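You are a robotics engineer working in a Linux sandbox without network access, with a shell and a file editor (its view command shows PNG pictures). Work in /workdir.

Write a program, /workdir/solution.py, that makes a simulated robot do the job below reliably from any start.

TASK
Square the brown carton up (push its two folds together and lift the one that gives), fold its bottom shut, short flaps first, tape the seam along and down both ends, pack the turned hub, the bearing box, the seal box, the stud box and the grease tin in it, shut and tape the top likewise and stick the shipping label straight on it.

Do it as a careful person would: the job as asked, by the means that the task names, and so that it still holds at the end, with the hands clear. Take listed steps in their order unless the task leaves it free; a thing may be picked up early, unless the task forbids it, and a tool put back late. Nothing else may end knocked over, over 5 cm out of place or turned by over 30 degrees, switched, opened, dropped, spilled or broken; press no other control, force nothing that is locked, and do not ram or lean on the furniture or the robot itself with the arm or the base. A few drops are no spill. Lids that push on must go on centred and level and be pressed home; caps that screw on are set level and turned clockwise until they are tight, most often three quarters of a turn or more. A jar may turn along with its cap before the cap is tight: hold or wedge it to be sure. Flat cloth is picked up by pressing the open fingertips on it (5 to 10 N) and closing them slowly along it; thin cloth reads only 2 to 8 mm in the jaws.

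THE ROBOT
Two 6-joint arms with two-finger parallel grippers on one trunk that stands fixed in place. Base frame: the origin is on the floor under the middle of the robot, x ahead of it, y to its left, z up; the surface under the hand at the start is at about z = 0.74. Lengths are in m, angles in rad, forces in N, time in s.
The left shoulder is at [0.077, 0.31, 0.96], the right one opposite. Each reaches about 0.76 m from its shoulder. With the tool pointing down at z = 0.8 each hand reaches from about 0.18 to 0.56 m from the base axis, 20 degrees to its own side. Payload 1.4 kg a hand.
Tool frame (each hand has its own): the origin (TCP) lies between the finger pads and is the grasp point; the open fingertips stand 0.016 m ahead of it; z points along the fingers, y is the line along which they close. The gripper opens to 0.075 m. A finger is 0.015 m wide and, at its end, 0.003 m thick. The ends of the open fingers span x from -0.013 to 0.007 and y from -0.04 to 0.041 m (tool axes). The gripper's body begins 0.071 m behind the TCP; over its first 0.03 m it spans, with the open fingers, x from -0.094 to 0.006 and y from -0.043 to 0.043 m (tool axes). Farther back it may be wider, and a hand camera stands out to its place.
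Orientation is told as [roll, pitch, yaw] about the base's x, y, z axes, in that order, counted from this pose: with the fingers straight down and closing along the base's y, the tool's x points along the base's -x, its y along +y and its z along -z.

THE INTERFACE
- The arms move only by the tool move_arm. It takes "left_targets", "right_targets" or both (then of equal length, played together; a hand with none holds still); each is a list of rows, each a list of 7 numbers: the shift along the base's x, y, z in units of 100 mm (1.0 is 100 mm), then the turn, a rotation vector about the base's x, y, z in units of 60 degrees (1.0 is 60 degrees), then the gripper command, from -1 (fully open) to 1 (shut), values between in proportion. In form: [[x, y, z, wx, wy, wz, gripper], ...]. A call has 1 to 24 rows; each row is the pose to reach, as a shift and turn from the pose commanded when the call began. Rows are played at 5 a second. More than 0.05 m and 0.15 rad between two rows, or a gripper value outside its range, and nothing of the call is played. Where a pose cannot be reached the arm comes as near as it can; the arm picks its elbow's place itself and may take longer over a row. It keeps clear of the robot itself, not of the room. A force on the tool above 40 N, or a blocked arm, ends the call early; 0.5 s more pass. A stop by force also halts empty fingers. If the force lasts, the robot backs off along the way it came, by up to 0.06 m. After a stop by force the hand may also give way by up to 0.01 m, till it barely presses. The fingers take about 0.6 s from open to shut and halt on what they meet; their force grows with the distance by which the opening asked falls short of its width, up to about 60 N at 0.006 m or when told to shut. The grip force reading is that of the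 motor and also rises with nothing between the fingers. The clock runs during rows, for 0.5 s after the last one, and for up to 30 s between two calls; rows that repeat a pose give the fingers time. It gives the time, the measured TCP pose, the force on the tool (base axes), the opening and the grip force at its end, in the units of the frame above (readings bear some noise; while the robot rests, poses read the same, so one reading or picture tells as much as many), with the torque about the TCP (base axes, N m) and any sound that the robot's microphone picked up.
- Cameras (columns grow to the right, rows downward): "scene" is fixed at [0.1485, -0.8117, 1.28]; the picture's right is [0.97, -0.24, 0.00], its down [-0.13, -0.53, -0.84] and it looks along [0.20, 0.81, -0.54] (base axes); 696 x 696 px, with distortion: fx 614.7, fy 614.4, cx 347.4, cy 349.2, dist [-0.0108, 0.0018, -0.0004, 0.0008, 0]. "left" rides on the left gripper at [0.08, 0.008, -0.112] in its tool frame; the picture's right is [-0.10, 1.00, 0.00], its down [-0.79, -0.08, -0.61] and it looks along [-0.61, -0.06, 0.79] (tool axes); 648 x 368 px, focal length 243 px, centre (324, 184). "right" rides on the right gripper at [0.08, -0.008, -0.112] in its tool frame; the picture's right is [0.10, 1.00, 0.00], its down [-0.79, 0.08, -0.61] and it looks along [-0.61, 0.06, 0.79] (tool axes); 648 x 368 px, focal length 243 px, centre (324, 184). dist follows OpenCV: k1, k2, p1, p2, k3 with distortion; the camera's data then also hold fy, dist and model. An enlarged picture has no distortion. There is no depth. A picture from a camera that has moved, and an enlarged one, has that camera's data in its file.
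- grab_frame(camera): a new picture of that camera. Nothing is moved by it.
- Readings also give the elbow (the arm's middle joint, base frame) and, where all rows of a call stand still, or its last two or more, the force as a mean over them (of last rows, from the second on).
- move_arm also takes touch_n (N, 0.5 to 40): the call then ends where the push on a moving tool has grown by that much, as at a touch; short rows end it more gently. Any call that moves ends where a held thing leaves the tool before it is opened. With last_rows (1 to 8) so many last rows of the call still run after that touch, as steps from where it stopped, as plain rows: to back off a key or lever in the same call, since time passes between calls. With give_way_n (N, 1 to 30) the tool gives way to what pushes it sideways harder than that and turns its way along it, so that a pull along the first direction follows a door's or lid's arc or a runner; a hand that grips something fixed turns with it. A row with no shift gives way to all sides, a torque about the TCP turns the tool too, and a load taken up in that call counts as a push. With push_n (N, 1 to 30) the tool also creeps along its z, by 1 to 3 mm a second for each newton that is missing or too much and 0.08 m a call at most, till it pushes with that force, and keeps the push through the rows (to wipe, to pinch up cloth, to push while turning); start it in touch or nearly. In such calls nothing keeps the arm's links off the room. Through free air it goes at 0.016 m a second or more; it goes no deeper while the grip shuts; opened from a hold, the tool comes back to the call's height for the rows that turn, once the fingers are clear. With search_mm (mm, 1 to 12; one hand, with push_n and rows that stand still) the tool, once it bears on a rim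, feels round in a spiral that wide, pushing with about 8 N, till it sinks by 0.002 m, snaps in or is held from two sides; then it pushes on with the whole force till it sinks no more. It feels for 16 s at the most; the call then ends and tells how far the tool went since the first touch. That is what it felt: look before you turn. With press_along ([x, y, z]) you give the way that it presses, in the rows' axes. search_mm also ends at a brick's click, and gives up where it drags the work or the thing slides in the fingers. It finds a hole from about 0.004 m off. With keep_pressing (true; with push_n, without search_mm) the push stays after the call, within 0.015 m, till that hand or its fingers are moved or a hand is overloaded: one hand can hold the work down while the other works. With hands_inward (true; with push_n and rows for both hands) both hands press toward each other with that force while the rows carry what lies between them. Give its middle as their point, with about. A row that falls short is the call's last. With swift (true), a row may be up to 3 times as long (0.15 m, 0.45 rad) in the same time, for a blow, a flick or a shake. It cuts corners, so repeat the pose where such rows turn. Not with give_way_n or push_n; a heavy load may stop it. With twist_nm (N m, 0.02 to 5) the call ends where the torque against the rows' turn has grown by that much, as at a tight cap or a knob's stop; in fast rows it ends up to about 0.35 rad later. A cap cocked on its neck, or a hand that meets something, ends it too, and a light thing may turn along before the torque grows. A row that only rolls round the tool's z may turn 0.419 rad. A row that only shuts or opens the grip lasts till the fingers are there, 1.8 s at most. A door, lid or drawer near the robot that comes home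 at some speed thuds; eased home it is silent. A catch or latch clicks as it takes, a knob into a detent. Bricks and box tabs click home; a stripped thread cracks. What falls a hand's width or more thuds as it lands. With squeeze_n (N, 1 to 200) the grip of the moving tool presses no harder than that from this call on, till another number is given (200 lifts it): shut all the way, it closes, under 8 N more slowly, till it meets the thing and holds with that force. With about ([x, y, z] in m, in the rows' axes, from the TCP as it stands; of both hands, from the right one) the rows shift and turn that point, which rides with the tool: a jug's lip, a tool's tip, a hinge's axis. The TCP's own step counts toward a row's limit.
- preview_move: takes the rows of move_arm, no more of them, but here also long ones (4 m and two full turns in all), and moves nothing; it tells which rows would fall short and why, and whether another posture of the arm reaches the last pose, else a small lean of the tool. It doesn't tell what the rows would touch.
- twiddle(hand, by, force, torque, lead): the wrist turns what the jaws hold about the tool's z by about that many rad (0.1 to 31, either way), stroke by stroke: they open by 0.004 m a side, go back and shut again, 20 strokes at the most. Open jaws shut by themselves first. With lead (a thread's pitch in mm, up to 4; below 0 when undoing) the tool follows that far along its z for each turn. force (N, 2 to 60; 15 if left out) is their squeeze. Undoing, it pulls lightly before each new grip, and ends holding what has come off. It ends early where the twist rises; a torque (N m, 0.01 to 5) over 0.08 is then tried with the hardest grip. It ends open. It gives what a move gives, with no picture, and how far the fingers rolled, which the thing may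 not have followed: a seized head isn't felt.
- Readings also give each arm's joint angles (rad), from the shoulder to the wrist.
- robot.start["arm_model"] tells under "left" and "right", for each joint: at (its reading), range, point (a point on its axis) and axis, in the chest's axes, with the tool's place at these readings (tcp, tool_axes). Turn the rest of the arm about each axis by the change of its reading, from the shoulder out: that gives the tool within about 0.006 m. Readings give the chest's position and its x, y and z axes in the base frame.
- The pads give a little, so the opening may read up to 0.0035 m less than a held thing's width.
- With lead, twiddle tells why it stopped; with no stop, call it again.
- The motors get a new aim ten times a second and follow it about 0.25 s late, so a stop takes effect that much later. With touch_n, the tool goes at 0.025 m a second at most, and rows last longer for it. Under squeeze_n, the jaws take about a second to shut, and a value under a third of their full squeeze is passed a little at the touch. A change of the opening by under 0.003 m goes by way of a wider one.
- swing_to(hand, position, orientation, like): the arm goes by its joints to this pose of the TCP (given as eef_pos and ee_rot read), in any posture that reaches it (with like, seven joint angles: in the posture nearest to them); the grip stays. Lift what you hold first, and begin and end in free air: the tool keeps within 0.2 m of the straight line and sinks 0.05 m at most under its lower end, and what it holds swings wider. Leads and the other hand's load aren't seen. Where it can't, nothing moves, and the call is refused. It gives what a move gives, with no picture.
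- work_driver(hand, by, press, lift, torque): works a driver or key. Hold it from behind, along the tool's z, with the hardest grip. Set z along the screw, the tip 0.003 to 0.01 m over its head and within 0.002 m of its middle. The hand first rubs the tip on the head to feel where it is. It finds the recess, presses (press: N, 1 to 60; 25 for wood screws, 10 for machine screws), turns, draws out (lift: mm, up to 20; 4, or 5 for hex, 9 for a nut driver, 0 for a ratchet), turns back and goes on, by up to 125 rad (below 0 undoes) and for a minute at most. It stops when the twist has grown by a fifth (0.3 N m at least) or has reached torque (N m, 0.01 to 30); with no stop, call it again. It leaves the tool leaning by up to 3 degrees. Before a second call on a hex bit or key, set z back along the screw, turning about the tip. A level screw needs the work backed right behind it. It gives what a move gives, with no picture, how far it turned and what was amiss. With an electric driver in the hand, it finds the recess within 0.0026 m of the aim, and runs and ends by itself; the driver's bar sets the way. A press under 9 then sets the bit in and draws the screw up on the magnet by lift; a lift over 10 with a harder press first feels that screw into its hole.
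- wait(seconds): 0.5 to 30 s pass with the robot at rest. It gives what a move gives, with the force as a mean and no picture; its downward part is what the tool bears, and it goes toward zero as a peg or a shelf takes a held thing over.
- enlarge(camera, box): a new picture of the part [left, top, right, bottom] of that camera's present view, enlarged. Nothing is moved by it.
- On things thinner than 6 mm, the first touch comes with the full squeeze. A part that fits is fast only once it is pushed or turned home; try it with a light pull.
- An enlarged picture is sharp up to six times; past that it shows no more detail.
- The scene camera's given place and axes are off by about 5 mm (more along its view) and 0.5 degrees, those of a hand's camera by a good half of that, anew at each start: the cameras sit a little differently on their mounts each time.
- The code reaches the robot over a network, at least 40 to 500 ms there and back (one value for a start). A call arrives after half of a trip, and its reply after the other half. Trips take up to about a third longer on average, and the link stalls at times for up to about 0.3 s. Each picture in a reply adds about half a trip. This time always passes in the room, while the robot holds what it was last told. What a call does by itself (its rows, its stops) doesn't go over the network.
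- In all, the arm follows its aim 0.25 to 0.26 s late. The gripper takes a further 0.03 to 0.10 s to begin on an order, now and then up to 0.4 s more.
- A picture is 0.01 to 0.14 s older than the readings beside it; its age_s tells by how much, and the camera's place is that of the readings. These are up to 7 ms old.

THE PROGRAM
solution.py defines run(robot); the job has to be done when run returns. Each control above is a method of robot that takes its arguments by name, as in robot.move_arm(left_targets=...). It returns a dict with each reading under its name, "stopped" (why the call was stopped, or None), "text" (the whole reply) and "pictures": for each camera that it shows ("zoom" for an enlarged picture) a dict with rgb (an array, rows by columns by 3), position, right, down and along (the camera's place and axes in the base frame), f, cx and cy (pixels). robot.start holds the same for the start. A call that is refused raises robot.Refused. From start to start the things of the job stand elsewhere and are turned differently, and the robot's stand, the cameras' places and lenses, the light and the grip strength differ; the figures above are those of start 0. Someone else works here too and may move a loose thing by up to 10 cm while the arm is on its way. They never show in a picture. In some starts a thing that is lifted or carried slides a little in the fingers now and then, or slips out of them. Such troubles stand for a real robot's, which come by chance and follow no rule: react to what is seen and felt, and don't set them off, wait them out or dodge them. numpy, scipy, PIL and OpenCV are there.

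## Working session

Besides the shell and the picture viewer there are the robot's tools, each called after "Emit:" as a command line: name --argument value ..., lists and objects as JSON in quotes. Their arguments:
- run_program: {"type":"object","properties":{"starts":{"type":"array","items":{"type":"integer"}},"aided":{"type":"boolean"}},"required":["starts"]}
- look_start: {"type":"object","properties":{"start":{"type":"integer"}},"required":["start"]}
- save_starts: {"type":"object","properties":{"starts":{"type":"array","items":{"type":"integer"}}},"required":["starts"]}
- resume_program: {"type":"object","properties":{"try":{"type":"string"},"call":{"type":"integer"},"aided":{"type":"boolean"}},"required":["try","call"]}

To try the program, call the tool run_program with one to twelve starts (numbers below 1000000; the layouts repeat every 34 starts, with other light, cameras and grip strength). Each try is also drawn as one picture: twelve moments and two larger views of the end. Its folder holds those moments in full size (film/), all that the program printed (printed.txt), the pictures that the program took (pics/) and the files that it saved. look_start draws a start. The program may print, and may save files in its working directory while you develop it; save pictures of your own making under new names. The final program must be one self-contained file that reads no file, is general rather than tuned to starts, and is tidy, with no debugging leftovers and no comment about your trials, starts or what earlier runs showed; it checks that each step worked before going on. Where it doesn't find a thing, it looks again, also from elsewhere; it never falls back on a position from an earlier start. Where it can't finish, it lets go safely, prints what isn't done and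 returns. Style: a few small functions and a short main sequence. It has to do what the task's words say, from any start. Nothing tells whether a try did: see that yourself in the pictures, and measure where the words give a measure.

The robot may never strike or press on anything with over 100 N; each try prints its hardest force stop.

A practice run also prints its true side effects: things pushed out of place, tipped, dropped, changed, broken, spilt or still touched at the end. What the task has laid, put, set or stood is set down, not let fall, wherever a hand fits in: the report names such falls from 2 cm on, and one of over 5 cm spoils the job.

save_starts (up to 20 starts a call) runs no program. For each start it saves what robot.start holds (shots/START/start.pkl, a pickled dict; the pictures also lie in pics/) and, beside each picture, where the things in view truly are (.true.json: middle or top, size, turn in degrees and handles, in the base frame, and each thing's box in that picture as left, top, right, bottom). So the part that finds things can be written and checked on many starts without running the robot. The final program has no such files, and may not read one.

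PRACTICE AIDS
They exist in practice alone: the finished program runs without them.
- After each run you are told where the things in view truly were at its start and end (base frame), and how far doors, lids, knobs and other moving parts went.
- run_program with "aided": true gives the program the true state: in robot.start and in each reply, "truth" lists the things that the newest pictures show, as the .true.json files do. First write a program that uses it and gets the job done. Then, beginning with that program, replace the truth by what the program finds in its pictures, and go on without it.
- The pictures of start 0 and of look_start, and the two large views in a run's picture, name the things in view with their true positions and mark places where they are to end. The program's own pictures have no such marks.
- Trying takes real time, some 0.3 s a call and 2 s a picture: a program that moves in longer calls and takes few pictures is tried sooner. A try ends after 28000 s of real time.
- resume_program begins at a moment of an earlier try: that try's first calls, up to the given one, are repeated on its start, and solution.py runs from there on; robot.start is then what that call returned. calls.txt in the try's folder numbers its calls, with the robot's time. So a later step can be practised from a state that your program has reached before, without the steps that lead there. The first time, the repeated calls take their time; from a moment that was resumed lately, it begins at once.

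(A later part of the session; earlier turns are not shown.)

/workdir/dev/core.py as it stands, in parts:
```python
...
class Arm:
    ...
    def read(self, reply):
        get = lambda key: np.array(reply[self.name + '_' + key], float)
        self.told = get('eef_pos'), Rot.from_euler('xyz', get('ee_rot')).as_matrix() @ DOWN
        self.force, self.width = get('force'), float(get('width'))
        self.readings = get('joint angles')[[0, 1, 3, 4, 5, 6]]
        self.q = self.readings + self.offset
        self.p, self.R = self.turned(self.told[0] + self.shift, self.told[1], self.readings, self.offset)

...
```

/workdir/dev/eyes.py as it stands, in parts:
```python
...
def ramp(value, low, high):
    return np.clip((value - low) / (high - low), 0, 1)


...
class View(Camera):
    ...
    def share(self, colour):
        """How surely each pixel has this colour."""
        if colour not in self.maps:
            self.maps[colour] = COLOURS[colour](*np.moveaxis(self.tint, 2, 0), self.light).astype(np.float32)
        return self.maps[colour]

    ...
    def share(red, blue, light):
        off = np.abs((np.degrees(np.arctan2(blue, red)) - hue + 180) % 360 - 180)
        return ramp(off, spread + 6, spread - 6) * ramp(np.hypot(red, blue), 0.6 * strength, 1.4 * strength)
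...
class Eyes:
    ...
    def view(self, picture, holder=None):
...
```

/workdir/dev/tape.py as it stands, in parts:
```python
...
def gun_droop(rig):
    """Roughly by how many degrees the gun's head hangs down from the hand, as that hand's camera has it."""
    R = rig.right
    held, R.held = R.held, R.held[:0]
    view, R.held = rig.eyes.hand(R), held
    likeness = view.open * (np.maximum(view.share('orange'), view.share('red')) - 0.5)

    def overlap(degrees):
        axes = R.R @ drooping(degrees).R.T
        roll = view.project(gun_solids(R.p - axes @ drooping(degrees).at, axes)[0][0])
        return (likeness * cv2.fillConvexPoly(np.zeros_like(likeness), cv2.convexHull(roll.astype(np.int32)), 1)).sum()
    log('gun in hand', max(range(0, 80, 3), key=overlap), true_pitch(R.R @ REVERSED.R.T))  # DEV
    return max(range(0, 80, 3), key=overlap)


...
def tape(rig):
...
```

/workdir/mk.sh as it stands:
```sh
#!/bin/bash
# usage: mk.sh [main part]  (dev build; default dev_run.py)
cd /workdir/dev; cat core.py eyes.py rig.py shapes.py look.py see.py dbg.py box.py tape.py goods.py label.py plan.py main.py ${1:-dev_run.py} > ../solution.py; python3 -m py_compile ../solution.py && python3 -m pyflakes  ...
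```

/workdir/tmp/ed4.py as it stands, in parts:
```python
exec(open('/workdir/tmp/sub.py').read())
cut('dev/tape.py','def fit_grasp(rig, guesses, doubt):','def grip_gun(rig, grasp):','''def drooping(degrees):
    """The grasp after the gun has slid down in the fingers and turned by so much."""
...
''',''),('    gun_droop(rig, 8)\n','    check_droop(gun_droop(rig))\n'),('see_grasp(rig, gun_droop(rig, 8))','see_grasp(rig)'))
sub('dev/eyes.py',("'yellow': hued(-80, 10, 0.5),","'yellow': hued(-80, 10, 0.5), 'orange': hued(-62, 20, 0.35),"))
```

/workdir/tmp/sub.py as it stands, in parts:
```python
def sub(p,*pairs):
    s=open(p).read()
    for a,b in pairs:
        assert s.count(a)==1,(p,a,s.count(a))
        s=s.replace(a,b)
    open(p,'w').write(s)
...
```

```bash
cd /workdir; cat dev/box.py
```

```text
def parked(arm):
    return Aim(arm.shoulder + (0.3, 0.2 * arm.shoulder[1], 0.06), facing(0, 20), OPEN)


def park(rig, *arms):
    rig.travel({arm: parked(arm) for arm in arms})


def arrive(rig, goals):
    before = rig.carton.spot
    rig.arrive(goals, 'carton', lambda: see_carton(rig).spot.off(before) > 0.025)
    return rig.carton


def withdraw(rig):
    """Draw the hands back and up from whatever they touch; a hand that has lost its load counts as empty."""
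    for arm in rig.arms:
        if not len(arm.held) or arm.load[0] and arm.width < 0.008:
            arm.work_with(FINGERTIP)
            rig.grasp = rig.grasp if arm is rig.left else None
        back = arm.at + 0.01 * Z - 0.04 * arm.R[:, 2] * (not len(arm.held))
        arm.trim = np.zeros(6)
        with suppress(Upset):
            if not len(arm.held) and arm.aim.grip == SHUT and arm.width > 0.004:
                rig.go(arm, arm.at, grip=jaws(arm.width + 0.02), hold=2)
            rig.follow({arm: [Aim(arm.at), Aim(back), Aim(back + 0.06 * Z)][:3 if arm.at[2] < TABLE + 0.27 else 1]}, speed=0.08)


def until(rig, task, done, step, tries=5):
    """Repeat a step till it has done its work."""
    for left in range(tries, -1, -1):
        try:
            if done():
                return
            if left:
                step()
        except Upset as trouble:
            log('note', task, trouble)  # DEV
            withdraw(rig)
            see_carton(rig, rig.carton, *rig.carton.variants())
    raise Stuck(f'could not {task}')


def drag_holds(rig, flat, goal):
    """For each arm, where on the flat carton and how a fingertip can drag it; and how easy that is."""
    near, holds, least = rig.others(('table', 'carton', *GOODS)), {}, np.inf
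    for arm, places in zip(rig.arms, (((-0.06, 0), (-0.085, -0.04), (-0.085, -0.09)), ((0.17, 0), (0.13, 0)))):
        styles = [(uv, facing(heading(flat.toward(goal, 0.5)(*uv) - arm.shoulder), lean)) for lean in (32, 42, 50, 22, 10) for uv in places]
        holds[arm], ease = rig.easiest(arm, styles, lambda s: [Aim(spot(*s[0], z), s[1], SHUT) for spot in (flat, goal) for z in (0.013, 0.06)], near, 0.2)
        least = min(least, ease)
    return holds, least


def drag_flat(rig, goal):
    """Slide the flat carton under two fingertips."""
    L, R = rig.arms
    flat = rig.carton.base
    holds = drag_holds(rig, flat, goal)[0]
    pull = lambda uv: 2.5 * (goal(*uv) - flat(*uv)) / max(np.linalg.norm(goal(*uv) - flat(*uv)), 0.02)
    aims = lambda spot, z, press=0, drag=0: {
        arm: Aim(spot(*uv, z), faced, SHUT, drag * pull(uv) - press * Z) for arm, (uv, faced) in holds.items()}
    both = lambda steps, **how: rig.follow({arm: [step[arm] for step in steps] for arm in holds}, **how)
    flat = arrive(rig, aims(flat, 0.06)).base
    both([aims(flat, 0.03)])
    rig.settle(L, R)
    both([aims(flat, 0.013), aims(flat, 0.013, 6)], speed=0.06, hold=1)
    both([aims(flat.toward(goal, s), 0.013, 6, 1) for s in np.linspace(0, 1, 6)], speed=0.07, hold=1)
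    for _ in range(2):
        for arm in holds:
            rig.steer(arm, X, Y)
        both([aims(goal, 0.013, 6, 1)], hold=1)
    both([aims(goal, 0.013, 6), aims(goal, 0.016), aims(goal, 0.07)], speed=0.1)
    see_carton(rig, flat_carton(goal), flat_carton(flat))


def opening_hands(rig, flat, gaping):
    """How the left hand is to pin the lip and draw it back, how the right one is to lift the fold, and how easy that is."""
    L, R = rig.arms
    near = rig.others(('table', 'carton'))
    space = {0: room(rig, [flat.block((0.36, 0.27, 0.08), 0.076, 0.013)]) + 0.02}
    if gaping:
        space = {back: room(rig, [flat.block((0.45, 0.245, 0.15), 0.032, 0.013 - back)]) - 0.02 for back in (0, 0.02, 0.04)}
    pins = [(facing(flat.heading + 90 - off, lean, -90), back) for back in space for off in (15, 25, 35, 45, 55)
            for lean in ((38, 34, 30, 42) if gaping else (28, 24, 33))]
    hooks = [facing(flat.heading + 175, lean, -90) for lean in (38, 33, 28, 23)]

    def eases(pin):
        faced, back = pin
        yield min(space[back], 30 * (flat(0.018, -0.102 - back)[0] - rig.low[0]) - 0.2)
        yield rig.ease(L, Aim(flat(0.018, -0.132, 0.02), faced, SHUT), near)
        yield from (rig.ease(L, Aim(flat(0.018, -0.105 - by), faced, SHUT, -14 * Z), near) for by in {0, back})
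    pin, left = best_of(pins, eases, 0.08)
    hook, right = rig.easiest(R, hooks, lambda faced: [Aim(flat(u, -0.03, z), faced, jaws(0.04)) for u, z in ((0.3, 0), (0, 0.09))], near, 0.15)
    return *pin, hook, min(left, right)


def swing_open(rig):
    """Pin the lower flap with the left hand; the right pushes the right fold in and lifts it.

    Of a flat carton only a narrow lip can be pinned, so it is opened a little. Once it gapes, it is drawn
    clear of the things behind it and opened fully."""
    L, R = rig.arms
    flat, wall = rig.carton.base, rig.carton.wall
    gaping = wall > 5
    arc = lambda angle, r: hinge + r * (sincos(angle)[0] * Z + sincos(angle)[1] * flat.a)
    pin, drawn, hook, ease = opening_hands(rig, flat, gaping)
    log('hook', np.degrees(np.arccos(-hook[2, 2])).round(), 'pin', np.degrees(np.arccos(-pin[2, 2])).round(), heading(pin[:, 2]).round(), drawn, round(ease, 2))  # DEV
    R.work_with(FINGERTIP - 0.02 * Y)
    hinge = flat(0.105, -0.03)
    flat = arrive(rig, {L: Aim(flat(0.018, -0.132, 0.06), pin, SHUT), R: Aim(arc(max(wall - 25, 0), 0.175) + 0.07 * Z, hook, jaws(0.04))}).base
    lip, hinge, n = flat(0.018, -0.132), flat(0.105, -0.03), flat.n
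    fold = arc(max(wall - 25, 0), 0.175)
    rig.follow({L: [Aim(lip + 0.02 * Z)], R: [Aim(fold + 0.02 * Z)]}, speed=0.1)
    rig.settle(L, R)
    if gaping:
        lip[2], hinge[2] = rig.floors
        rig.follow({L: [Aim(lip + 0.012 * Z), Aim(lip + 0.028 * n + 0.01 * Z)], R: [Aim(arc(max(wall - 25, 2), 0.175))] * 2}, speed=0.05)
        rig.settle(L, within=0.002)
        lip = lip - drawn * n
        hold = lip + 0.03 * n + 0.002 * Z
        drawing = [Aim(hold + drawn * n, push=-7 * Z), Aim(hold, push=-7 * Z - 1.5 * n)]
        rig.follow({L: drawing * (drawn > 0) + [Aim(hold, push=-14 * Z)]}, speed=0.03, spin=0.15, hold=1)
    else:
        rig.follow({L: [Aim(lip, push=-2 * Z)], R: [Aim(fold, push=-2 * Z)]}, speed=0.03, hold=1)
        lip[2], hinge[2] = rig.floors = L.at[2], R.at[2]
        rig.follow({L: [Aim(lip + 0.02 * Z), Aim(lip + 0.005 * Z)], R: [Aim(arc(0, 0.175) + 0.025 * Z)] * 2}, speed=0.04)
        rig.settle(L, within=0.001)
        hold = lip + 0.028 * n + 0.002 * Z
        rig.follow({L: [Aim(lip + 0.016 * n + 0.005 * Z), Aim(lip + 0.028 * n, push=n - 3 * Z), Aim(hold, push=n - 13 * Z)]},
                   speed=0.03, spin=0.15, hold=1)
    log('lip height', 1000 * (L.at[2] - lip[2]), rig.floors)  # DEV
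    flat = see_carton(rig, rig.carton._replace(spot=rig.carton.spot.moved(0, (L.at - flat(0, -0.114)) @ n))).base
    hinge = flat(0.105, -0.03, hinge[2] - TABLE)
    inward = unit((L.at - arc(0, 0.15)) * (1, 1, 0))
    if gaping:
        steps = [(max(wall - 25, 2), 0.165, 0)] + [(angle, 0.139, 2) for angle in np.arange(max(wall - 10, 4), 66, 5)]
        steps += [(angle, 0.135, 3) for angle in range(70, 141, 10)]
        rig.follow({L: [Aim(hold, push=-14 * Z - 0.7 * push * inward) for _, _, push in steps],
                    R: [Aim(arc(angle, r), push=push * inward) for angle, r, push in steps]}, speed=0.06, hold=1)
        shot(rig, 'max', flat(0, 0, .05))  # DEV
        rig.robot.wait(seconds=5)
        back = [arc(angle, 0.135) for angle in range(130, 69, -10)] + [arc(60, 0.15), arc(60, 0.17), arc(60, 0.2)]
    else:
        rig.follow({R: [Aim(arc(0, 0.17) + 0.02 * Z), Aim(arc(0, 0.17), push=-Z),
                        Aim(arc(0, 0.143), push=3 * inward - Z)]}, speed=0.04, hold=1)
        hinge = R.at - 0.148 * flat.a
        rig.follow({R: [Aim(arc(angle, 0.145), push=2.5 * inward) for angle in range(5, 36, 5)]}, speed=0.03, hold=5)
        shot(rig, 'gape', flat(0, 0, .05))  # DEV
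        back = [arc(15, 0.148), arc(8, 0.165), arc(15, 0.18)]
    rig.follow({R: [Aim(at) for at in back], L: [Aim(hold, push=-13 * Z)] * len(back)}, speed=0.08)
    rig.follow({L: [Aim(L.at + 0.006 * Z - 0.003 * n), Aim(lip + 0.02 * Z), Aim(lip + 0.06 * Z)]}, speed=0.08)
    R.work_with(FINGERTIP)
    see_carton(rig, *map(rig.carton.opened, (75, 45, 15) if gaping else (12, 2)))


def square(rig):
    def step():
        if rig.carton.wall <= 5 and rig.carton.base.off(rig.opening) > 0.02:
            drag_flat(rig, rig.opening)
        else:
            swing_open(rig)
    until(rig, 'square the carton up', lambda: rig.carton.wall > 62, step, 9)


class Carry:
    """A way to clamp the carton's end walls, lift it, roll it about its length and set it down as the goal shows.

    The left hand's two fingertips turn the carton; the right hand's tip is the pivot. One that stays lying is only slid."""

    def __init__(self, rig, carton, goal):
        self.carton, self.goal, self.roll = carton, goal, 90 * (carton.standing != goal.standing)
        self.lift = 0.025 if self.roll else 0.012 * goal.standing
        marks = [(0, 0.035), (1, 0.035)] + [(share, 0) for share in np.linspace(0, 1, 7)]
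        middle = (carton.spot.heading + goal.spot.heading) / 2
        spins = sorted(range(-105, 121, 15), key=lambda spin: abs(spin - self.roll))
        pivots = lambda way, side: [(way + side * off, lean, spin) for off in (0, 15, 30, 45, 60) for lean in (60, 50, 70) for spin in (0, -45, 45, -90, 90)]
        styles = ([(0, lean, spin) for spin in spins for lean in (65, 75, 55, 88)] if self.lift else pivots(middle, 1), pivots(middle + 180, -1))
        near = [rig.others(['carton']) + [Block(spot(0, 0, z), spot.R, vec(0.098, 0.14, 0.14))]
                for spot, _, z in (self.place(share) for share, _ in marks)]
        self.styles, self.ease = {}, np.inf
        for arm, choices in zip(rig.arms, styles):
            eases = lambda style: (rig.ease(arm, self.aim(arm, style, *mark), blocks) for mark, blocks in zip(marks, near))
            self.styles[arm], ease = best_of(choices, eases, 0.15)
            self.ease = min(self.ease, ease)

    def place(self, share):
        done = np.clip(1.5 * share - 0.25, 0, 1)
        sine, cosine = sincos(self.roll * done)
        height = self.carton.middle * cosine + self.goal.middle * sine + self.lift * min(1, 6 * share, 6 - 6 * share)
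        return self.carton.spot.toward(self.goal.spot, done), self.roll * done, height

    def aim(self, arm, style, share, away=0.0, press=0.0):
        spot, turned, z = self.place(share)
        end = -1 if arm.name == 'left' else 1
        aim = Aim(spot(end * (LONG / 2 + away), 0, z), facing(*style), SHUT, -end * press * spot.a)
        if end < 0 < self.lift:
            return aim._replace(R=turn(spot.a, style[2] - turned) @ facing(spot.heading, style[1]), grip=jaws(0.06))
        return aim


def carry(rig, goal):
    way, force = Carry(rig, rig.carton, goal), 4.5 if rig.goods else 7
    log('carry', list(way.styles.values()), '%.2f' % way.ease)  # DEV
    both = lambda steps, **how: rig.follow({arm: [way.aim(arm, style, *s) for s in steps] for arm, style in way.styles.items()}, **how)
    way.carton = arrive(rig, {arm: way.aim(arm, style, 0, 0.035) for arm, style in way.styles.items()})
    both([(0, 0.02)])
    rig.settle(*rig.arms)
    both([(0, 0.002), (0, 0, force)], speed=0.04, hold=1)
    try:
        both([(share, 0, force) for share in np.linspace(0, 1, 19)[1:]], speed=0.1, spin=0.5, hold=1)
        shot(rig, 'down', goal.spot(0, 0, .1))  # DEV
        both([(1, 0.002), (1, 0.035)], speed=0.05)
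    except Upset as trouble:
        log('note carry', trouble)  # DEV
        withdraw(rig)
    see_carton(rig, goal, way.carton)


def bring(rig, station):
    """Have the standing carton at a station, its walls square; they may spring back a little."""
    def step():
        carry(rig, rig.carton._replace(spot=station, wall=90))
        slack.append(12)
    slack = [7]
    until(rig, 'move the carton', lambda: rig.carton.spot.off(station) < 0.03 and abs(rig.carton.wall - 90) < slack[-1], step, 4)


def roll_over(rig, station):
    """Give the carton a quarter turn about its length, so that the side toward the robot comes up."""
    def step():
        goal = rig.carton.rolled(station)
        there, ease = rig.carton._replace(spot=station), Carry(rig, rig.carton, goal).ease
        cramped = rig.carton.spot.off(station) > 0.03 and ease < 0.1 and Carry(rig, rig.carton, there).ease > ease
        carry(rig, there if cramped else goal)
    was = rig.carton.standing
    until(rig, 'turn the carton over', lambda: rig.carton.standing != was, step, 4)


def flap_tip(hinge, out, angle, lever):
    """A point on a flap that is folded inward by an angle."""
    sine, cosine = sincos(angle)
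    return hinge + lever * (cosine * Z - sine * out)


def short_aim(carton, arm, style, angle, effort=0.85, lever=0.06):
    """The aim for a fingertip on a short flap at an angle; it pushes inward, or outward if the effort is negative."""
    out, (sine, cosine) = carton.spot.a * (-1 if arm.name == 'left' else 1), sincos(angle)
    force = effort * (angle * effort >= 0) * min(2.5 + 0.058 * abs(angle), 7)
    faced = facing(heading(-out) + style[0], np.interp(angle, (0, 135), (style[1], 30)) if effort >= 0 else style[1] - 18, style[2])
    return Aim(flap_tip(carton.spot(0, 0.008, carton.rim) + 0.107 * out, out, angle, lever), faced, SHUT, -force * (cosine * out + sine * Z))


def short_styles(rig, carton, poses=((-25,), (30,), (70,), (140,))):
    near = rig.others(['carton']) + [carton.spot.block((LONG - 0.01, WIDE - 0.01, carton.rim - 0.05))]
    return {arm: rig.easiest(arm, [(off, lean, roll) for off in offs for lean in (55, 45, 35) for roll in (0, -20, 20)],
                             lambda style: [short_aim(carton, arm, style, *pose) for pose in poses], near, 0.06)
            for arm, offs in zip(rig.arms, ((0, 10, 20), (0, -10, -20, -30, -40)))}


def work_short(rig, start, ready, bend, dwell, leave, outcomes):
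    """Bend both short flaps at once, so that the pushes cancel, and keep them bent for a while."""
    styles = short_styles(rig, rig.carton, [ready] + bend[::2])
    log('fold', list(styles.values()))  # DEV
    aims = lambda pose: {arm: short_aim(rig.carton, arm, style, *pose) for arm, (style, _) in styles.items()}
    both = lambda poses, **how: rig.follow({arm: [aims(pose)[arm] for pose in poses] for arm in rig.arms}, **how)
    arrive(rig, aims(start))
    both([ready], speed=0.12)
    rig.settle(*rig.arms)
    both(bend, speed=0.06, spin=0.3, hold=1)
    rig.robot.wait(seconds=dwell)
    shot(rig, 'max', rig.carton.spot(0, 0, .1))  # DEV
    both(leave, speed=0.1)
    see_carton(rig, *(rig.carton.bent((1, 3), angle) for angle in outcomes))


def fold_short(rig):
    """The short flaps spring back, so they are folded well past level."""
    bring(rig, rig.folding)
    first = min(rig.carton.flaps[1], rig.carton.flaps[3], 0)
    work_short(rig, (first - 15, 0, 0.11), (first - 25,), [(angle,) for angle in (*np.arange(first, 55, 15), 60, 80, 100, 120, 140)],
               6, [(120, 0), (90, 0), (60, 0), (30, 0), (15, 0, 0.1)], (88, 60, 20))


def spread_short(rig):
    """Bend the short flaps outward, so that a hand fits in."""
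    bring(rig, rig.folding)
    first, idle = max(rig.carton.flaps[1], rig.carton.flaps[3], 0), -1e-3
    work_short(rig, (first + 20, idle, 0.11), (first + 30, idle), [(angle, -0.6) for angle in np.linspace(first, -80, 6)],
               2, [(-50, idle), (-20, idle), (10, idle), (10, idle, 0.11)], (-35, -10))


def long_aim(hinge, out, style, angle, lever=0.06):
    aside = np.interp(angle, (50, 90), (0, 0.025)) * np.cross(Z, out)
    faced = facing(heading(-out) + style[0], np.interp(angle, (0, 70), (style[1], 42)), style[2])
    return Aim(flap_tip(hinge, out, angle, lever) + aside, faced, SHUT)


def long_styles(rig, carton):
    near = rig.others(['carton']) + [carton.spot.block((LONG - 0.01, WIDE - 0.01, carton.middle))]
    aims = lambda side: lambda style: [long_aim(carton.spot(0, 0.08 * side, carton.rim), side * carton.spot.n, style, angle) for angle in (-25, 30, 90)]
    styles = [(off, lean, roll) for off in (45, 55, 65, 35) for lean in (55, 45, 65) for roll in (0, -20, 20)]
    return {arm: rig.easiest(arm, styles, aims(side), near, 0.06) for arm, side in zip(rig.arms, (1, -1))}


def fold_long(rig):
    """Crease the far flap while the right hand backs the carton, then the near one while the left holds it down."""
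    L, R = rig.arms
    bring(rig, rig.taping)
    styles, box = long_styles(rig, rig.carton), rig.carton.spot
    log('fold', list(styles.values()))  # DEV
    n, outs = box.n, {L: box.n, R: -box.n}
    hinges_of = lambda carton: {arm: carton.spot(0, 0, carton.rim + 0.003) + 0.08 * out for arm, out in outs.items()}
    aim = lambda arm, *pose: long_aim(hinges[arm], outs[arm], styles[arm][0], *pose)
    backing = lambda *pose: aim(R, *pose)._replace(R=facing(box.heading + 110, 55))

    def fold(worker, helper, hold, give, angle):
        out, force, lever, start = outs[worker], 4.5, 0.055, hinges[worker] - (helper.at @ n) * n
        for _ in range(8):
            sine, cosine = sincos(angle)
            hinge = lambda: start + (helper.at @ n) * n - give * (0.3 + 0.7 * cosine) * out
            hinges[worker] = hinge()
            rig.follow({worker: [aim(worker, min(angle + 22, 90), lever)._replace(push=-force * (cosine * out + sine * Z))],
                        helper: [hold._replace(push=hold.push + force * cosine * out)]}, speed=0.06, hold=1)
            reach = worker.at - hinge()
            before, angle = angle, max(np.degrees(np.arctan2(-reach @ out, reach[2])), 0)
            log('note %.0f %.0f r%.3f' % (angle, force, np.hypot(reach @ out, reach[2])))  # DEV
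            if angle > 80:
                return
            force = min(force + (2 if angle < before + 10 else 0.8), 13)
            lever = np.clip(lever + 0.6 * (0.058 - np.hypot(reach @ out, reach[2])), 0.035, 0.068)

    hinges, (near, far) = hinges_of(rig.carton), np.clip(rig.carton.flaps[[0, 2]], 0, 55)
    hinges = hinges_of(arrive(rig, {L: aim(L, far - 15, 0.11), R: backing(-50, 0.05)}))
    rig.follow({L: [aim(L, far - 25)], R: [backing(-45, 0.035)]}, speed=0.12)
    rig.settle(L, R)
    sine, cosine = sincos(far)
    rig.follow({L: [aim(L, far, 0.055)._replace(push=-2 * (cosine * n + sine * Z))],
                R: [backing(near, 0.025)._replace(push=2 * cosine * n)]}, speed=0.05, hold=1)
    hinges[L] = hinges[L] + ((R.at - R.aim.at) @ n) * n
    fold(L, R, Aim(R.aim.at), 0.014, far)
    hinges[R] = hinges[L] - 0.16 * n
    pin = aim(L, 90)._replace(at=L.at, push=-(13 if rig.carton.flaps[4] > 45 else 10) * Z)
    rig.follow({L: [pin] * 2, R: [backing(-40, 0.045), aim(R, near - 15)]}, speed=0.08)
    fold(R, L, pin, 0.006, near)
    rig.robot.wait(seconds=4)
    shot(rig, 'folded', box(0, 0, .15), .35)  # DEV
    rig.follow({arm: [aim(arm, *pose) for pose in ((75,), (50,), (20, 0.1))] for arm in rig.arms}, speed=0.1)
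    see_carton(rig, *(rig.carton.bent((0, 2), angles) for angles in ((50, 50), (10, 50), (10, 10))))


def fold_shorts(rig):
    until(rig, 'fold the short flaps', lambda: min(rig.carton.flaps[[1, 3]]) > 79, lambda: fold_short(rig), 4)


def fold_longs(rig):
    until(rig, 'fold the long flaps', lambda: min(rig.carton.flaps[[0, 2]]) > 41, lambda: fold_long(rig), 4)
```

```bash
cd /workdir; cat dev/plan.py dev/main.py dev/final_run.py dev/dev_run.py; cat tmp/f18.py; cat s.sh
```

```text
SEALED = np.repeat([0.0, 90.0], 4)


def near_spots(x, y, way, ways):
    """Spots round a favoured one, the nearest first."""
    spots = [Spot((x + dx, y + dy), way + by) for dx in np.arange(-0.04, 0.101, 0.02) for dy in np.arange(-0.16, 0.121, 0.02) for by in ways]
    return sorted(spots, key=Spot((x, y), way).off)


def room(rig, blocks):
    """How far (dm) some blocks stay from the things that remain in their places."""
    return 10 * clearance(blocks, rig.others(('table', 'carton', *GOODS)))


def footing(rig, spot):
    """How far (dm) a standing carton stays from the table's near edge."""
    return 10 * (cuboid(spot.block((LONG, WIDE, HIGH)))[:, 0].min() - rig.low[0])


def both_ends_up(spot):
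    return Carton(spot, True, 90, np.zeros(8)), Carton(spot, True, 90, SEALED)


def opening_station(rig):
    def eases(spot):
        yield 30 * (min(spot(0.018, -0.132)[0], spot(0.28, -0.03)[0]) - rig.low[0]) - 0.2
        yield from (opening_hands(rig, spot.moved(0, v), gaping)[-1] for gaping, v in ((False, 0), (True, 0.014)))
        yield drag_holds(rig, rig.carton.base, spot)[1]
        tube = flat_carton(spot.moved(0, 0.02)).opened(90)
        yield Carry(rig, tube, tube._replace(spot=rig.folding)).ease
    return best_of(near_spots(max(rig.low[0] + 0.15, 0.43), -0.17, -90, (0, -10, 10, -20, 20, -30)), eases, 0.07)


def folding_station(rig):
    """Where the short flaps are folded and the goods are packed."""
    def eases(spot):
        upturned, upright = both_ends_up(spot)
        yield footing(rig, spot) - 0.08
        yield room(rig, upright.bent((1, 3), -80).boards()) - 0.1
        yield room(rig, upturned._replace(standing=False).boards()) - 0.05
        yield from (rig.ease(rig.right, berth_aim(upright, name, up, 0), rig.others(['carton', 'table'])) for name in BERTHS for up in (0, 0.09))
        for carton, first in ((upright, -60), (upturned, -25)):
            yield from (ease for _, ease in short_styles(rig, carton, ((first,), (30,), (70,), (140,))).values())
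        taped, lying = both_ends_up(rig.taping), upright._replace(standing=False)
        yield from (Carry(rig, *ends).ease for ends in ((lying, upturned), (taped[0], lying), (lying, upright), (upright, taped[1]), (upturned, taped[0])))
    return best_of(near_spots(max(rig.low[0] + 0.13, 0.41), -0.17, -85, (0, -10, 10, -20)), eases, 0.06)


def taping_station(rig):
    """Where the long flaps are folded and taped."""
    L, R = rig.arms

    def eases(spot):
        yield np.interp(footing(rig, spot), (-0.35, -0.25, -0.06), (-0.1, 0.03, 0.06))
        yield room(rig, both_ends_up(spot)[1].boards()) - 0.1
        for carton in both_ends_up(spot)[::-1]:
            near = rig.others(['carton', 'roll', 'handle'])
            yield from (rig.ease(L, aim, near) for aim in (steadying_aim(carton, 0, 15, 3), astride_aim(carton, 0, 0.03, 16)))
            hold_gun(rig, REVERSED)
            rolling = [roller_aim(rig, carton, *pose) for pose in ROLLER_WAY]
            rolling = [rig.ease(R, aim, near) for aim in rolling] + [rig.apart(steadying_aim(carton), aim) - 0.42 for aim in rolling[-3:-1]]
            R.work_with(FINGERTIP)
            rig.grasp = None
            yield from rolling
            yield from (ease for _, ease in long_styles(rig, carton).values())
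        yield from (Carry(rig, carton, carton).ease for carton in both_ends_up(spot))
    return best_of(near_spots(max(rig.low[0] + 0.12, 0.4), -0.2, -50, (0, 8, 15, -8)), eases, 0.06)


def labelling_station(rig):
    def eases(spot):
        carton = rig.carton._replace(spot=spot)
        yield footing(rig, spot) + 0.12
        yield room(rig, carton.boards()) - 0.1
        yield label_style(rig, carton)[1]
        yield Carry(rig, rig.carton, carton).ease
    return best_of(near_spots(*rig.carton.spot.at[:2], rig.carton.spot.heading, (0, -10, 10)), eases, 0.06)


def plan_stations(rig):
    """Choose where to work on the carton; gives the zones that have to be free of goods."""
    with rig.ignoring(GOODS):
        rig.taping, c = taping_station(rig)
        rig.folding, b = folding_station(rig)
        rig.opening, a = opening_station(rig)
    log('plan', *('%.2f,%.2f,%.0f e%.2f |' % (*s.at[:2], s.heading, e) for s, e in ((rig.opening, a), (rig.folding, b), (rig.taping, c))))  # DEV
    dragged = [rig.carton.base.toward(rig.opening, share).block((0.39, 0.27, 0.1), 0.075) for share in (0.3, 0.6, 1)]
    return dragged + [rig.opening.block((0.38, 0.32, 0.1), 0, -0.01), rig.folding.block((0.4, 0.24, 0.1)), rig.taping.block((0.36, 0.22, 0.1))]


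def make_room(rig):
    """Put the tape gun and the goods out of the way of the work."""
    rig.gun_rest = gun_rest(rig)
    move_gun(rig, rig.gun_rest)
    stow(rig, plan_stations(rig))


def turn_upright(rig):
    for _ in range(2):
        roll_over(rig, rig.folding)


def put_gun_back(rig):
    park(rig, rig.left)
    move_gun(rig, rig.gun_home or rig.gun)


def let_go(rig):
    """Set down what the hands hold and take them away from the work."""
    with suppress(Stuck, rig.robot.Refused):
        withdraw(rig)
        if rig.grasp:
            lay_gun(rig, rig.gun_rest)
        for arm in rig.arms:
            if len(arm.held):
                set_down(rig, arm)
    with suppress(Stuck, rig.robot.Refused):
        park(rig, *rig.arms)


STEPS = (('find the things', survey),
         ('make room', make_room),
         ('square the carton up', square),
         ('stand it bottom up', lambda rig: roll_over(rig, rig.folding)),
         ('fold the short bottom flaps', fold_shorts),
         ('fold the long bottom flaps', fold_longs),
         ('tape the bottom', tape),
         ('turn the carton upright', turn_upright),
         ('pack the goods', pack),
         ('fold the short top flaps', fold_shorts),
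         ('fold the long top flaps', fold_longs),
         ('tape the top', tape),
         ('stick the label on', stick_label),
         ('put the tape gun back', put_gun_back))


def run(robot):
    rig, undone = Rig(robot), [task for task, _ in STEPS]
    try:
        for task, step in STEPS:
            step(rig)
            undone.remove(task)
    except Exception as trouble:
        print(f'Stopped: {trouble}. Not done: {", ".join(undone)}.')
    let_go(rig)


NAMES = 'survey room square stand short long tape flip pack short2 long2 tape2 label home park'.split()
def run(robot):
    run_steps(robot, list(zip(NAMES, [step for _, step in STEPS] + [let_go])))
exec(open('/workdir/tmp/f15.py').read().split('PARTS=')[0])
true_pitch=lambda a:0
from types import SimpleNamespace as NS
out={}
for d in D:
    rig=NS(right=NS(held=np.zeros((0,4)),R=REVERSED.R,p=np.zeros(3)),eyes=NS(hand=lambda a:mk(d)))
    out.setdefault(d['run'][-3:],[]).append('%.0f:%d'%(d['p'],gun_droop(rig)))
for k,v in out.items(): print(k,' '.join(x for x in v if x.split(':')[1] not in('0','3') or abs(float(x.split(':')[0]))>3))
#!/bin/bash
G=${G:-'^(=====|note|plan|gun (in|at))|leant|left the|reach|blocked|force'} V='^note [0-9]+ [0-9]+ r|^note tape \[' W=${W:-170} P=0 T=${T:-16} ./sum.sh "$@"
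```

```bash
cd /workdir; export OMP_NUM_THREADS=1; cat tmp/sub.py; python3 - <<'E'
exec(open('/workdir/tmp/sub.py').read())
sub('dev/tape.py',("likeness = view.open * (np.maximum(view.share('orange'), view.share('red')) - 0.5)","likeness = view.open * (np.max([view.share(colour) for colour in ('orange', 'red', 'glare')], axis=0) - 0.5)"))
sub('dev/eyes.py',("           'grey':","           'glare': lambda red, blue, light: 0.7 * ramp(light, 0.3, 0.6),\n           'grey':"))
E
head -20 tmp/f15.py; ./mk.sh; python3 tmp/f18.py | grep ':'
```

```text
def sub(p,*pairs):
    s=open(p).read()
    for a,b in pairs:
        assert s.count(a)==1,(p,a,s.count(a))
        s=s.replace(a,b)
    open(p,'w').write(s)
def cut(p,a,b,new):
    s=open(p).read(); i=s.index(a); j=s.index(b,i) if b else len(s); open(p,'w').write(s[:i]+new+s[j:])
exec(open('/workdir/tmp/off.py').read())
from scipy.optimize import minimize
COLOURS['orange']=hued(-62,20,.35)
D=pickle.load(open('tmp/gunpics.pkl','rb'))
def mk(d):
    pic=dict(rgb=d['rgb'],position=d['at'],right=d['R'][:,0],down=d['R'][:,1],along=d['R'][:,2],f=d['K'][0,0],fy=d['K'][1,1],cx=d['K'][0,2],cy=d['K'][1,2],dist=d['dist'])
    v=View(pic,d['piv'],np.zeros((6,36)),(0,0)); v.open=d['open'].astype(np.float32); return v
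PARTS=[p for p,_ in gun_solids(np.zeros(3),np.eye(3))]
def outline_score(view):
    sums=[np.cumsum((view.share(c)-.5)*view.open,axis=1) for c in ('orange','red')]
    rows=np.arange(0,view.open.shape[0],1.)
    def within(points,table):
        uv=view.project(points); uv=uv[ConvexHull(uv).vertices]; nx=np.roll(uv,-1,0)
        share=(rows[:,None]-uv[:,1])/(nx[:,1]-uv[:,1]+1e-9); r,k=np.nonzero((share>=0)&(share<1))
        return np.sign(nx[k,1]-uv[k,1])@sample(table,np.c_[uv[k,0]+share[r,k]*(nx[k,0]-uv[k,0])-.5,r])
    def score(x):
        R=Rot.from_rotvec(x[3:]).as_matrix(); P=[x[:3]+(p-REVERSED.at)@R.T for p in PARTS]
        return WO*within(P[0],sums[0])+within(P[1],sums[1]-WO*sums[0])+within(P[3],sums[1])
    return score
WO=float(sys.argv[1]); SU,SZ=float(sys.argv[2]),float(sys.argv[3]); K=float(sys.argv[4])
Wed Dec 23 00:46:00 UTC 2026
t68 0:6 1:6 0:6
t75 1:6
t93 1:6
102 3:9 4:6 3:9 17:15 20:30
104 0:6 0:6
144 1:6
175 6:3 4:6 5:3 9:9 6:3 9:6
183 0:12
185 17:15 17:15 17:15 0:18 0:9 1:9
189 1:6 1:9
212 17:15 58:57 16:42 8:42 5:42 5:42 5:39 5:39
```

```bash
cd /workdir; cat dev/goods.py
```

```text
Berth = namedtuple('Berth', 'u v z way lean tilt')
BERTHS = {'turned hub': Berth(0, -0.025, 0.003, 180, 0, 0), 'bearing box': Berth(0.06, 0.006, 0.006, 0, 30, 7),
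          'seal box': Berth(-0.06, 0.006, 0.006, 180, 30, 7), 'stud box': Berth(0, 0.037, 0.005, 180, 0, 16),
          'grease tin': Berth(0.002, 0.027, 0.034, 180, 0, 7)}
WEIGHTS = {'turned hub': 1.8, 'bearing box': 1.2, 'seal box': 0.7, 'stud box': 1.2, 'grease tin': 0.7}
LEANS, SKEWS = (0, 20, 35, 46, 52), (0, 15, -15, 30, -30)


def girth(name):
    return 0.037 if name == 'turned hub' else GOODS[name][1]


def grip_aim(name, spot, lean, up=0.0, slack=0.03):
    """The aim for a hand round a good; the jaws close across the spot's heading. What goes to the carton's ends juts out ahead."""
    faced, back = facing(spot.heading, lean), 0.0005 * min(lean, BERTHS[name].lean)
    return Aim(spot(-back, 0, up + (0.0345 if name == 'turned hub' else 0.024)) + faced @ FINGERTIP, faced, jaws(girth(name) + slack))


def hover_aim(name, spot, lean):
    """The aim for a hand whose camera has the good in view."""
    return grip_aim(name, spot.moved(-0.06 * sincos(lean)[0]), lean, 0.07)


def holds(name, spot, skews=(0,)):
    """The spot with all headings at which a hand can close on the good."""
    ways = range(0, 360, 20 if name in ROUND else 180 if name == 'stud box' else 90)
    return [spot.moved(degrees=way + skew) for skew in (skews[:1] if name in ROUND else skews) for way in ways]


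def handy(rig, arm, name, spots, lean):
    """Of these spots, the first at which an arm can easily hold a good; and that ease."""
    near, loose = rig.others([name]), rig.others([name, 'table'])

    def eases(spot):
        low = grip_aim(name, spot, lean)
        yield from (rig.ease(arm, aim, near) for aim in (low, grip_aim(name, spot, lean, 0.07)))
        yield 10 * gap(arm.balls(arm.solve(*arm.tool(low))[0], low.grip)[-2:], loose)
        yield rig.ease(arm, hover_aim(name, spot, lean), near)
        yield rig.apart(*(low if each is arm else parked(each) for each in rig.arms)) - 0.65
    return best_of(spots, eases, 0.1)


def taking(rig, arm, name, leans, place=None, skews=SKEWS):
    """The easiest hold and lean with which an arm can take a good where it stands, or at a place; and that ease."""
    def eases(way):
        yield min(handy(rig, arm, name, [way[0]], way[1])[1], 0.1) - 0.0015 * way[2]
    skews = skews[:1 if name in ROUND else 5 if name == 'stud box' else 3]
    ways = [(spot, lean, abs(skew)) for skew in skews for lean in leans for spot in holds(name, place or rig.goods[name], (skew,))]
    (spot, lean, _), ease = best_of(ways, eases, 0.1)
    return spot, lean, ease


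def free_spots(rig, name, favoured, taboo=()):
    """Places for a good, well apart from all else, the nearest to a favoured one first."""
    places = within(table_places(0.02), rig.low + 0.042, rig.high - (0.045, 0.05))
    blocks = rig.others((name, 'table', 'leaflet'))
    places = [at for at in places if gap(np.r_[at, 0.058][None], blocks) > 0 and (not taboo or gap(np.r_[at, 0.046][None], taboo) > 0)]
    return [Spot(at, 0) for at in sorted(places, key=lambda at: np.linalg.norm(at[:2] - favoured))]


def approach_good(rig, arm, name, aim):
    """Bring a hand over a good and make sure that it still stands where it stood."""
    before, other = rig.goods[name], rig.arms[arm is rig.left]
    rig.arrive({other: parked(other), arm: aim}, name, lambda: np.linalg.norm(see_good(rig, name, before, arm).at - before.at) > 0.02)
    return rig.goods[name]


def take_good(rig, arm, name, spot, lean):
    now = approach_good(rig, arm, name, hover_aim(name, spot, lean))
    spot = min(holds(name, now if name not in ROUND else Spot(now.at, spot.heading), SKEWS), key=spot.off)
    for up in (0.03, 0.0):
        rig.follow({arm: [grip_aim(name, spot, lean, up)]}, speed=0.1)
        rig.settle(arm, within=0.002)
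    rig.go(arm, grip=SHUT, hold=3)
    log('grip', name, arm.width)  # DEV
    if not -0.008 < arm.width - girth(name) < (0.016 if name == 'stud box' else 0.006):
        raise Upset(f'the {name} is not in the hand')
    arm.work_with(FINGERTIP, (WEIGHTS[name], np.zeros(3)), (0, 0, 0.005, 0.035))
    rig.carried = name, spot, lean
    del rig.blocks[name]
    rig.shift(arm, 0.07 * Z, speed=0.12)
    log('grip sag', (arm.at - arm.aim.at) * 1000)  # DEV


def lower_good(rig, arm, aim, over):
    """Lower the held good by aims that are given for a height and a slack of the jaws; tells whether it got right down."""
    shut = lambda up: aim(up, 0)._replace(grip=SHUT)
    for up in (over, 0.012):
        rig.follow({arm: [shut(up)]}, speed=0.1)
        rig.settle(arm, within=0.002, tries=3 if up > 0.03 else 1)
    rig.follow({arm: [shut(0.004), shut(-0.003)]}, speed=0.04, hold=1)
    log('down', (arm.at - shut(0).at) * 1000)  # DEV
    return arm.at[2] < shut(0).at[2] + 0.007


def release_good(rig, arm, aim, away):
    arm.work_with(FINGERTIP)
    rig.follow({arm: [aim(0, 0)._replace(grip=SHUT)]})
    rig.follow({arm: [aim(0, 0.013)]}, hold=2)
    rig.follow({arm: [aim(0.035, 0.013), away]}, speed=0.1)


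def set_down(rig, arm, place=None):
    """Set the held good down on a place, or else where it was taken."""
    name, taken, lean = rig.carried
    place = place or taken
    rig.travel({arm: grip_aim(name, place, lean, 0.07)._replace(grip=SHUT)})
    aim = lambda up, slack: grip_aim(name, place, lean, up, slack)
    lower_good(rig, arm, aim, 0.04)
    release_good(rig, arm, aim, hover_aim(name, place, lean))
    see_good(rig, name, place, arm)


def slide_way(rig, name):
    """With which arm, held how, and to where a good can best be slid; and how easy that is."""
    spot, top, near = rig.goods[name], GOODS[name][2] * Z, rig.others([name])

    def eases(way):
        arm, faced, goal = way
        yield 10 * min(*(goal.at[:2] - rig.low), *(rig.high - goal.at[:2])) - 0.3
        yield 10 * clearance([spot.toward(goal, share).block(GOODS[name]) for share in (0.5, 1)], rig.others((name, 'table'))) - 0.02
        yield from (rig.ease(arm, Aim(at + top, faced, SHUT), near) for at in (spot.at, spot.at + 0.04 * Z, goal.at))
        if goal not in taken:
            taken[goal] = max(taking(rig, taker, name, LEANS, goal)[2] for taker in rig.arms)
        yield taken[goal]
    goals, taken = [Spot(spot.at + far * turn(Z, way) @ X, spot.heading) for far in (0.05, 0.08, 0.11) for way in range(90, 271, 30)], {}
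    return best_of([(arm, facing(heading(spot.at - arm.shoulder) + off, *style), goal) for goal in goals for arm in rig.arms for off in (0, -25, 25)
                    for style in ((25, 0), (40, 0), (50, 0), (50, -90), (50, 90), (65, -90), (65, 90))], eases, 0.07)


def slide_good(rig, name):
    """Slide a good that no hand can close on to a better place, under a fingertip."""
    (arm, faced, goal), ease = slide_way(rig, name)
    log('move slide', arm.name, name, goal.at, np.degrees(np.arccos(-faced[2, 2])).round(), round(ease, 2))  # DEV
    if ease < 0:
        raise Stuck(f'the {name} is out of reach')
    on = lambda spot, up, push=np.zeros(3): Aim(spot(0, 0, GOODS[name][2] + up), faced, SHUT, push)
    spot = approach_good(rig, arm, name, on(rig.goods[name], 0.04))
    rig.follow({arm: [on(spot, 0.012)]}, speed=0.1)
    rig.settle(arm)
    pull = 2 * unit(goal.at - spot.at) - 5 * Z
    rig.follow({arm: [on(spot, 0, -5 * Z)]}, speed=0.05, hold=1)
    rig.follow({arm: [on(spot, 0, pull), on(goal, 0, pull)]}, speed=0.05, hold=1)
    shot(rig, 'slid', goal.at, .25)  # DEV
    rig.follow({arm: [on(goal, 0, -5 * Z), on(goal, 0.003), on(goal, 0.06)]}, speed=0.05)
    see_good(rig, name, goal, arm)


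def move_good(rig, arm, name, targets):
    """Have an arm take a good to the first of some spots that it reaches well; tells whether it could."""
    def eases(lean):
        yield taking(rig, arm, name, [lean])[2]
        yield handy(rig, arm, name, places, lean)[1]
    places = [spot for target in targets for spot in holds(name, target)]
    lean, ease = best_of(LEANS, eases, 0.1)
    log('move', arm.name, name, lean, round(ease, 2))  # DEV
    if ease > 0.02:
        place = handy(rig, arm, name, places, lean)[0]
        take_good(rig, arm, name, *taking(rig, arm, name, [lean])[:2])
        set_down(rig, arm, place)
    return ease > 0.02


def put_aside(rig, name, zones):
    return move_good(rig, rig.left, name, free_spots(rig, name, (0.36, 0.2), zones)[:25])


def relay_spots(rig, arm, name, leans):
    """A few spots at which an arm could take a good with ease."""
    spots = []
    for free in free_spots(rig, name, (rig.low[0] + 0.08, 0.02)):
        way, far = heading(free.at - arm.shoulder), np.linalg.norm((free.at - arm.shoulder)[:2])
        found = [handy(rig, arm, name, [free.moved(degrees=way + by) for by in (0, 30, -30, 60, -60, 90, -90)], lean)
                 for lean in leans if far < 0.48 + 0.0033 * lean]
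        spots += [spot for spot, ease in found if ease > 0.07][:1]
        if len(spots) > 7:
            break
    return spots


def clear_relay(rig, name, leans):
    """Move another good off the place where the left hand would put one for the right; tells whether it could."""
    with rig.ignoring(GOODS):
        spots = [spot for spot in relay_spots(rig, rig.right, name, leans) if spot.at[1] > rig.carton.spot.at[1]]
    zones = [spot.block((0.13, 0.13, 0.1)) for spot in spots[:1]]
    crowd = [each for each in rig.goods if each != name and zones and clearance([rig.blocks[each]], zones) < 0]
    return any(put_aside(rig, each, zones) for each in crowd)


def hand_over(rig, arm, name, leans):
    """Tells whether an arm can take a good with one of these leans; if not, the good is moved to or toward where it can."""
    if taking(rig, arm, name, leans, None, SKEWS if len(leans) > 1 else SKEWS[:3])[2] > 0.04:
        return True
    other = rig.arms[arm is rig.left]
    brings = lambda mover, wanted: taking(rig, mover, name, LEANS)[2] > 0.02 and move_good(rig, mover, name, relay_spots(rig, arm, name, wanted))
    if not (brings(other, leans) or arm is rig.right and clear_relay(rig, name, leans) or brings(arm, leans) or brings(other, LEANS[:4])):
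        slide_good(rig, name)
    return False


def berth_aim(carton, name, up, slack, aside=0.0):
    """The aim for a good over its berth; those at the ends are pushed up to the wall as they come down."""
    u, v, z, way, lean, tilt = BERTHS[name]
    spot = carton.spot.moved(u + aside, v, way).moved(np.interp(up, (0.004, 0.012), (0.02 * (lean > 0), 0)))
    tilted = turn(carton.spot.a, tilt)
    aim = grip_aim(name, spot, lean, 0, slack)
    rise = z + up + abs(sincos(tilt)[0]) * GOODS[name][1] / 2
    return Aim(spot(0, 0, rise) + tilted @ (aim.at - spot.at), tilted @ aim.R, aim.grip)


def pack_good(rig, name):
    R, lean = rig.right, BERTHS[name].lean
    for arm in rig.arms:
        if len(arm.held) and (arm, lean) != (R, rig.carried[2]):
            set_down(rig, arm)
    if not len(R.held):
        until(rig, 'spread the short flaps', lambda: max(rig.carton.flaps[[1, 3]]) < -22, lambda: spread_short(rig), 3)
        bring(rig, rig.folding)
        if not hand_over(rig, R, name, [lean]):
            return
        take_good(rig, R, name, *taking(rig, R, name, [lean], None, SKEWS[:3])[:2])
    rig.travel({R: berth_aim(rig.carton, name, 0.19 - BERTHS[name].z, 0)._replace(grip=SHUT)})
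    carton = see_carton(rig)
    park(rig, rig.left)
    for over, aside in ((0.15 - BERTHS[name].z, 0), (0.025, 0.009), (0.025, -0.009), (0.025, 0)):
        aim = lambda up, slack: berth_aim(carton, name, up, slack, aside)
        if lower_good(rig, R, aim, over):
            break
    release_good(rig, R, aim, aim(0.18 - BERTHS[name].z, 0.013))
    del rig.goods[name]
    rig.eyes.hand(R); log('shot', last_pic(), in_box(carton))  # DEV


def pack(rig):
    for name in BERTHS:
        until(rig, f'pack the {name}', lambda: name not in rig.goods, lambda: pack_good(rig, name), 8)


def stow(rig, zones):
    """Put the goods out of the zones in which the carton is to be worked, and within reach of the left hand."""
    L = rig.left

    def step(name):
        for arm in rig.arms:
            if len(arm.held):
                set_down(rig, arm)
        if hand_over(rig, L, name, LEANS) and not put_aside(rig, name, zones):
            slide_good(rig, name)

    def clear(name):
        return name in rig.blocks and clearance([rig.blocks[name]], zones) > 0.002 and np.linalg.norm((rig.goods[name].at - L.shoulder)[:2]) < 0.665

    for name in sorted(GOODS, key=lambda name: rig.goods[name].at[0]):
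        until(rig, f'move the {name} aside', lambda: clear(name), lambda: step(name), 6)
```

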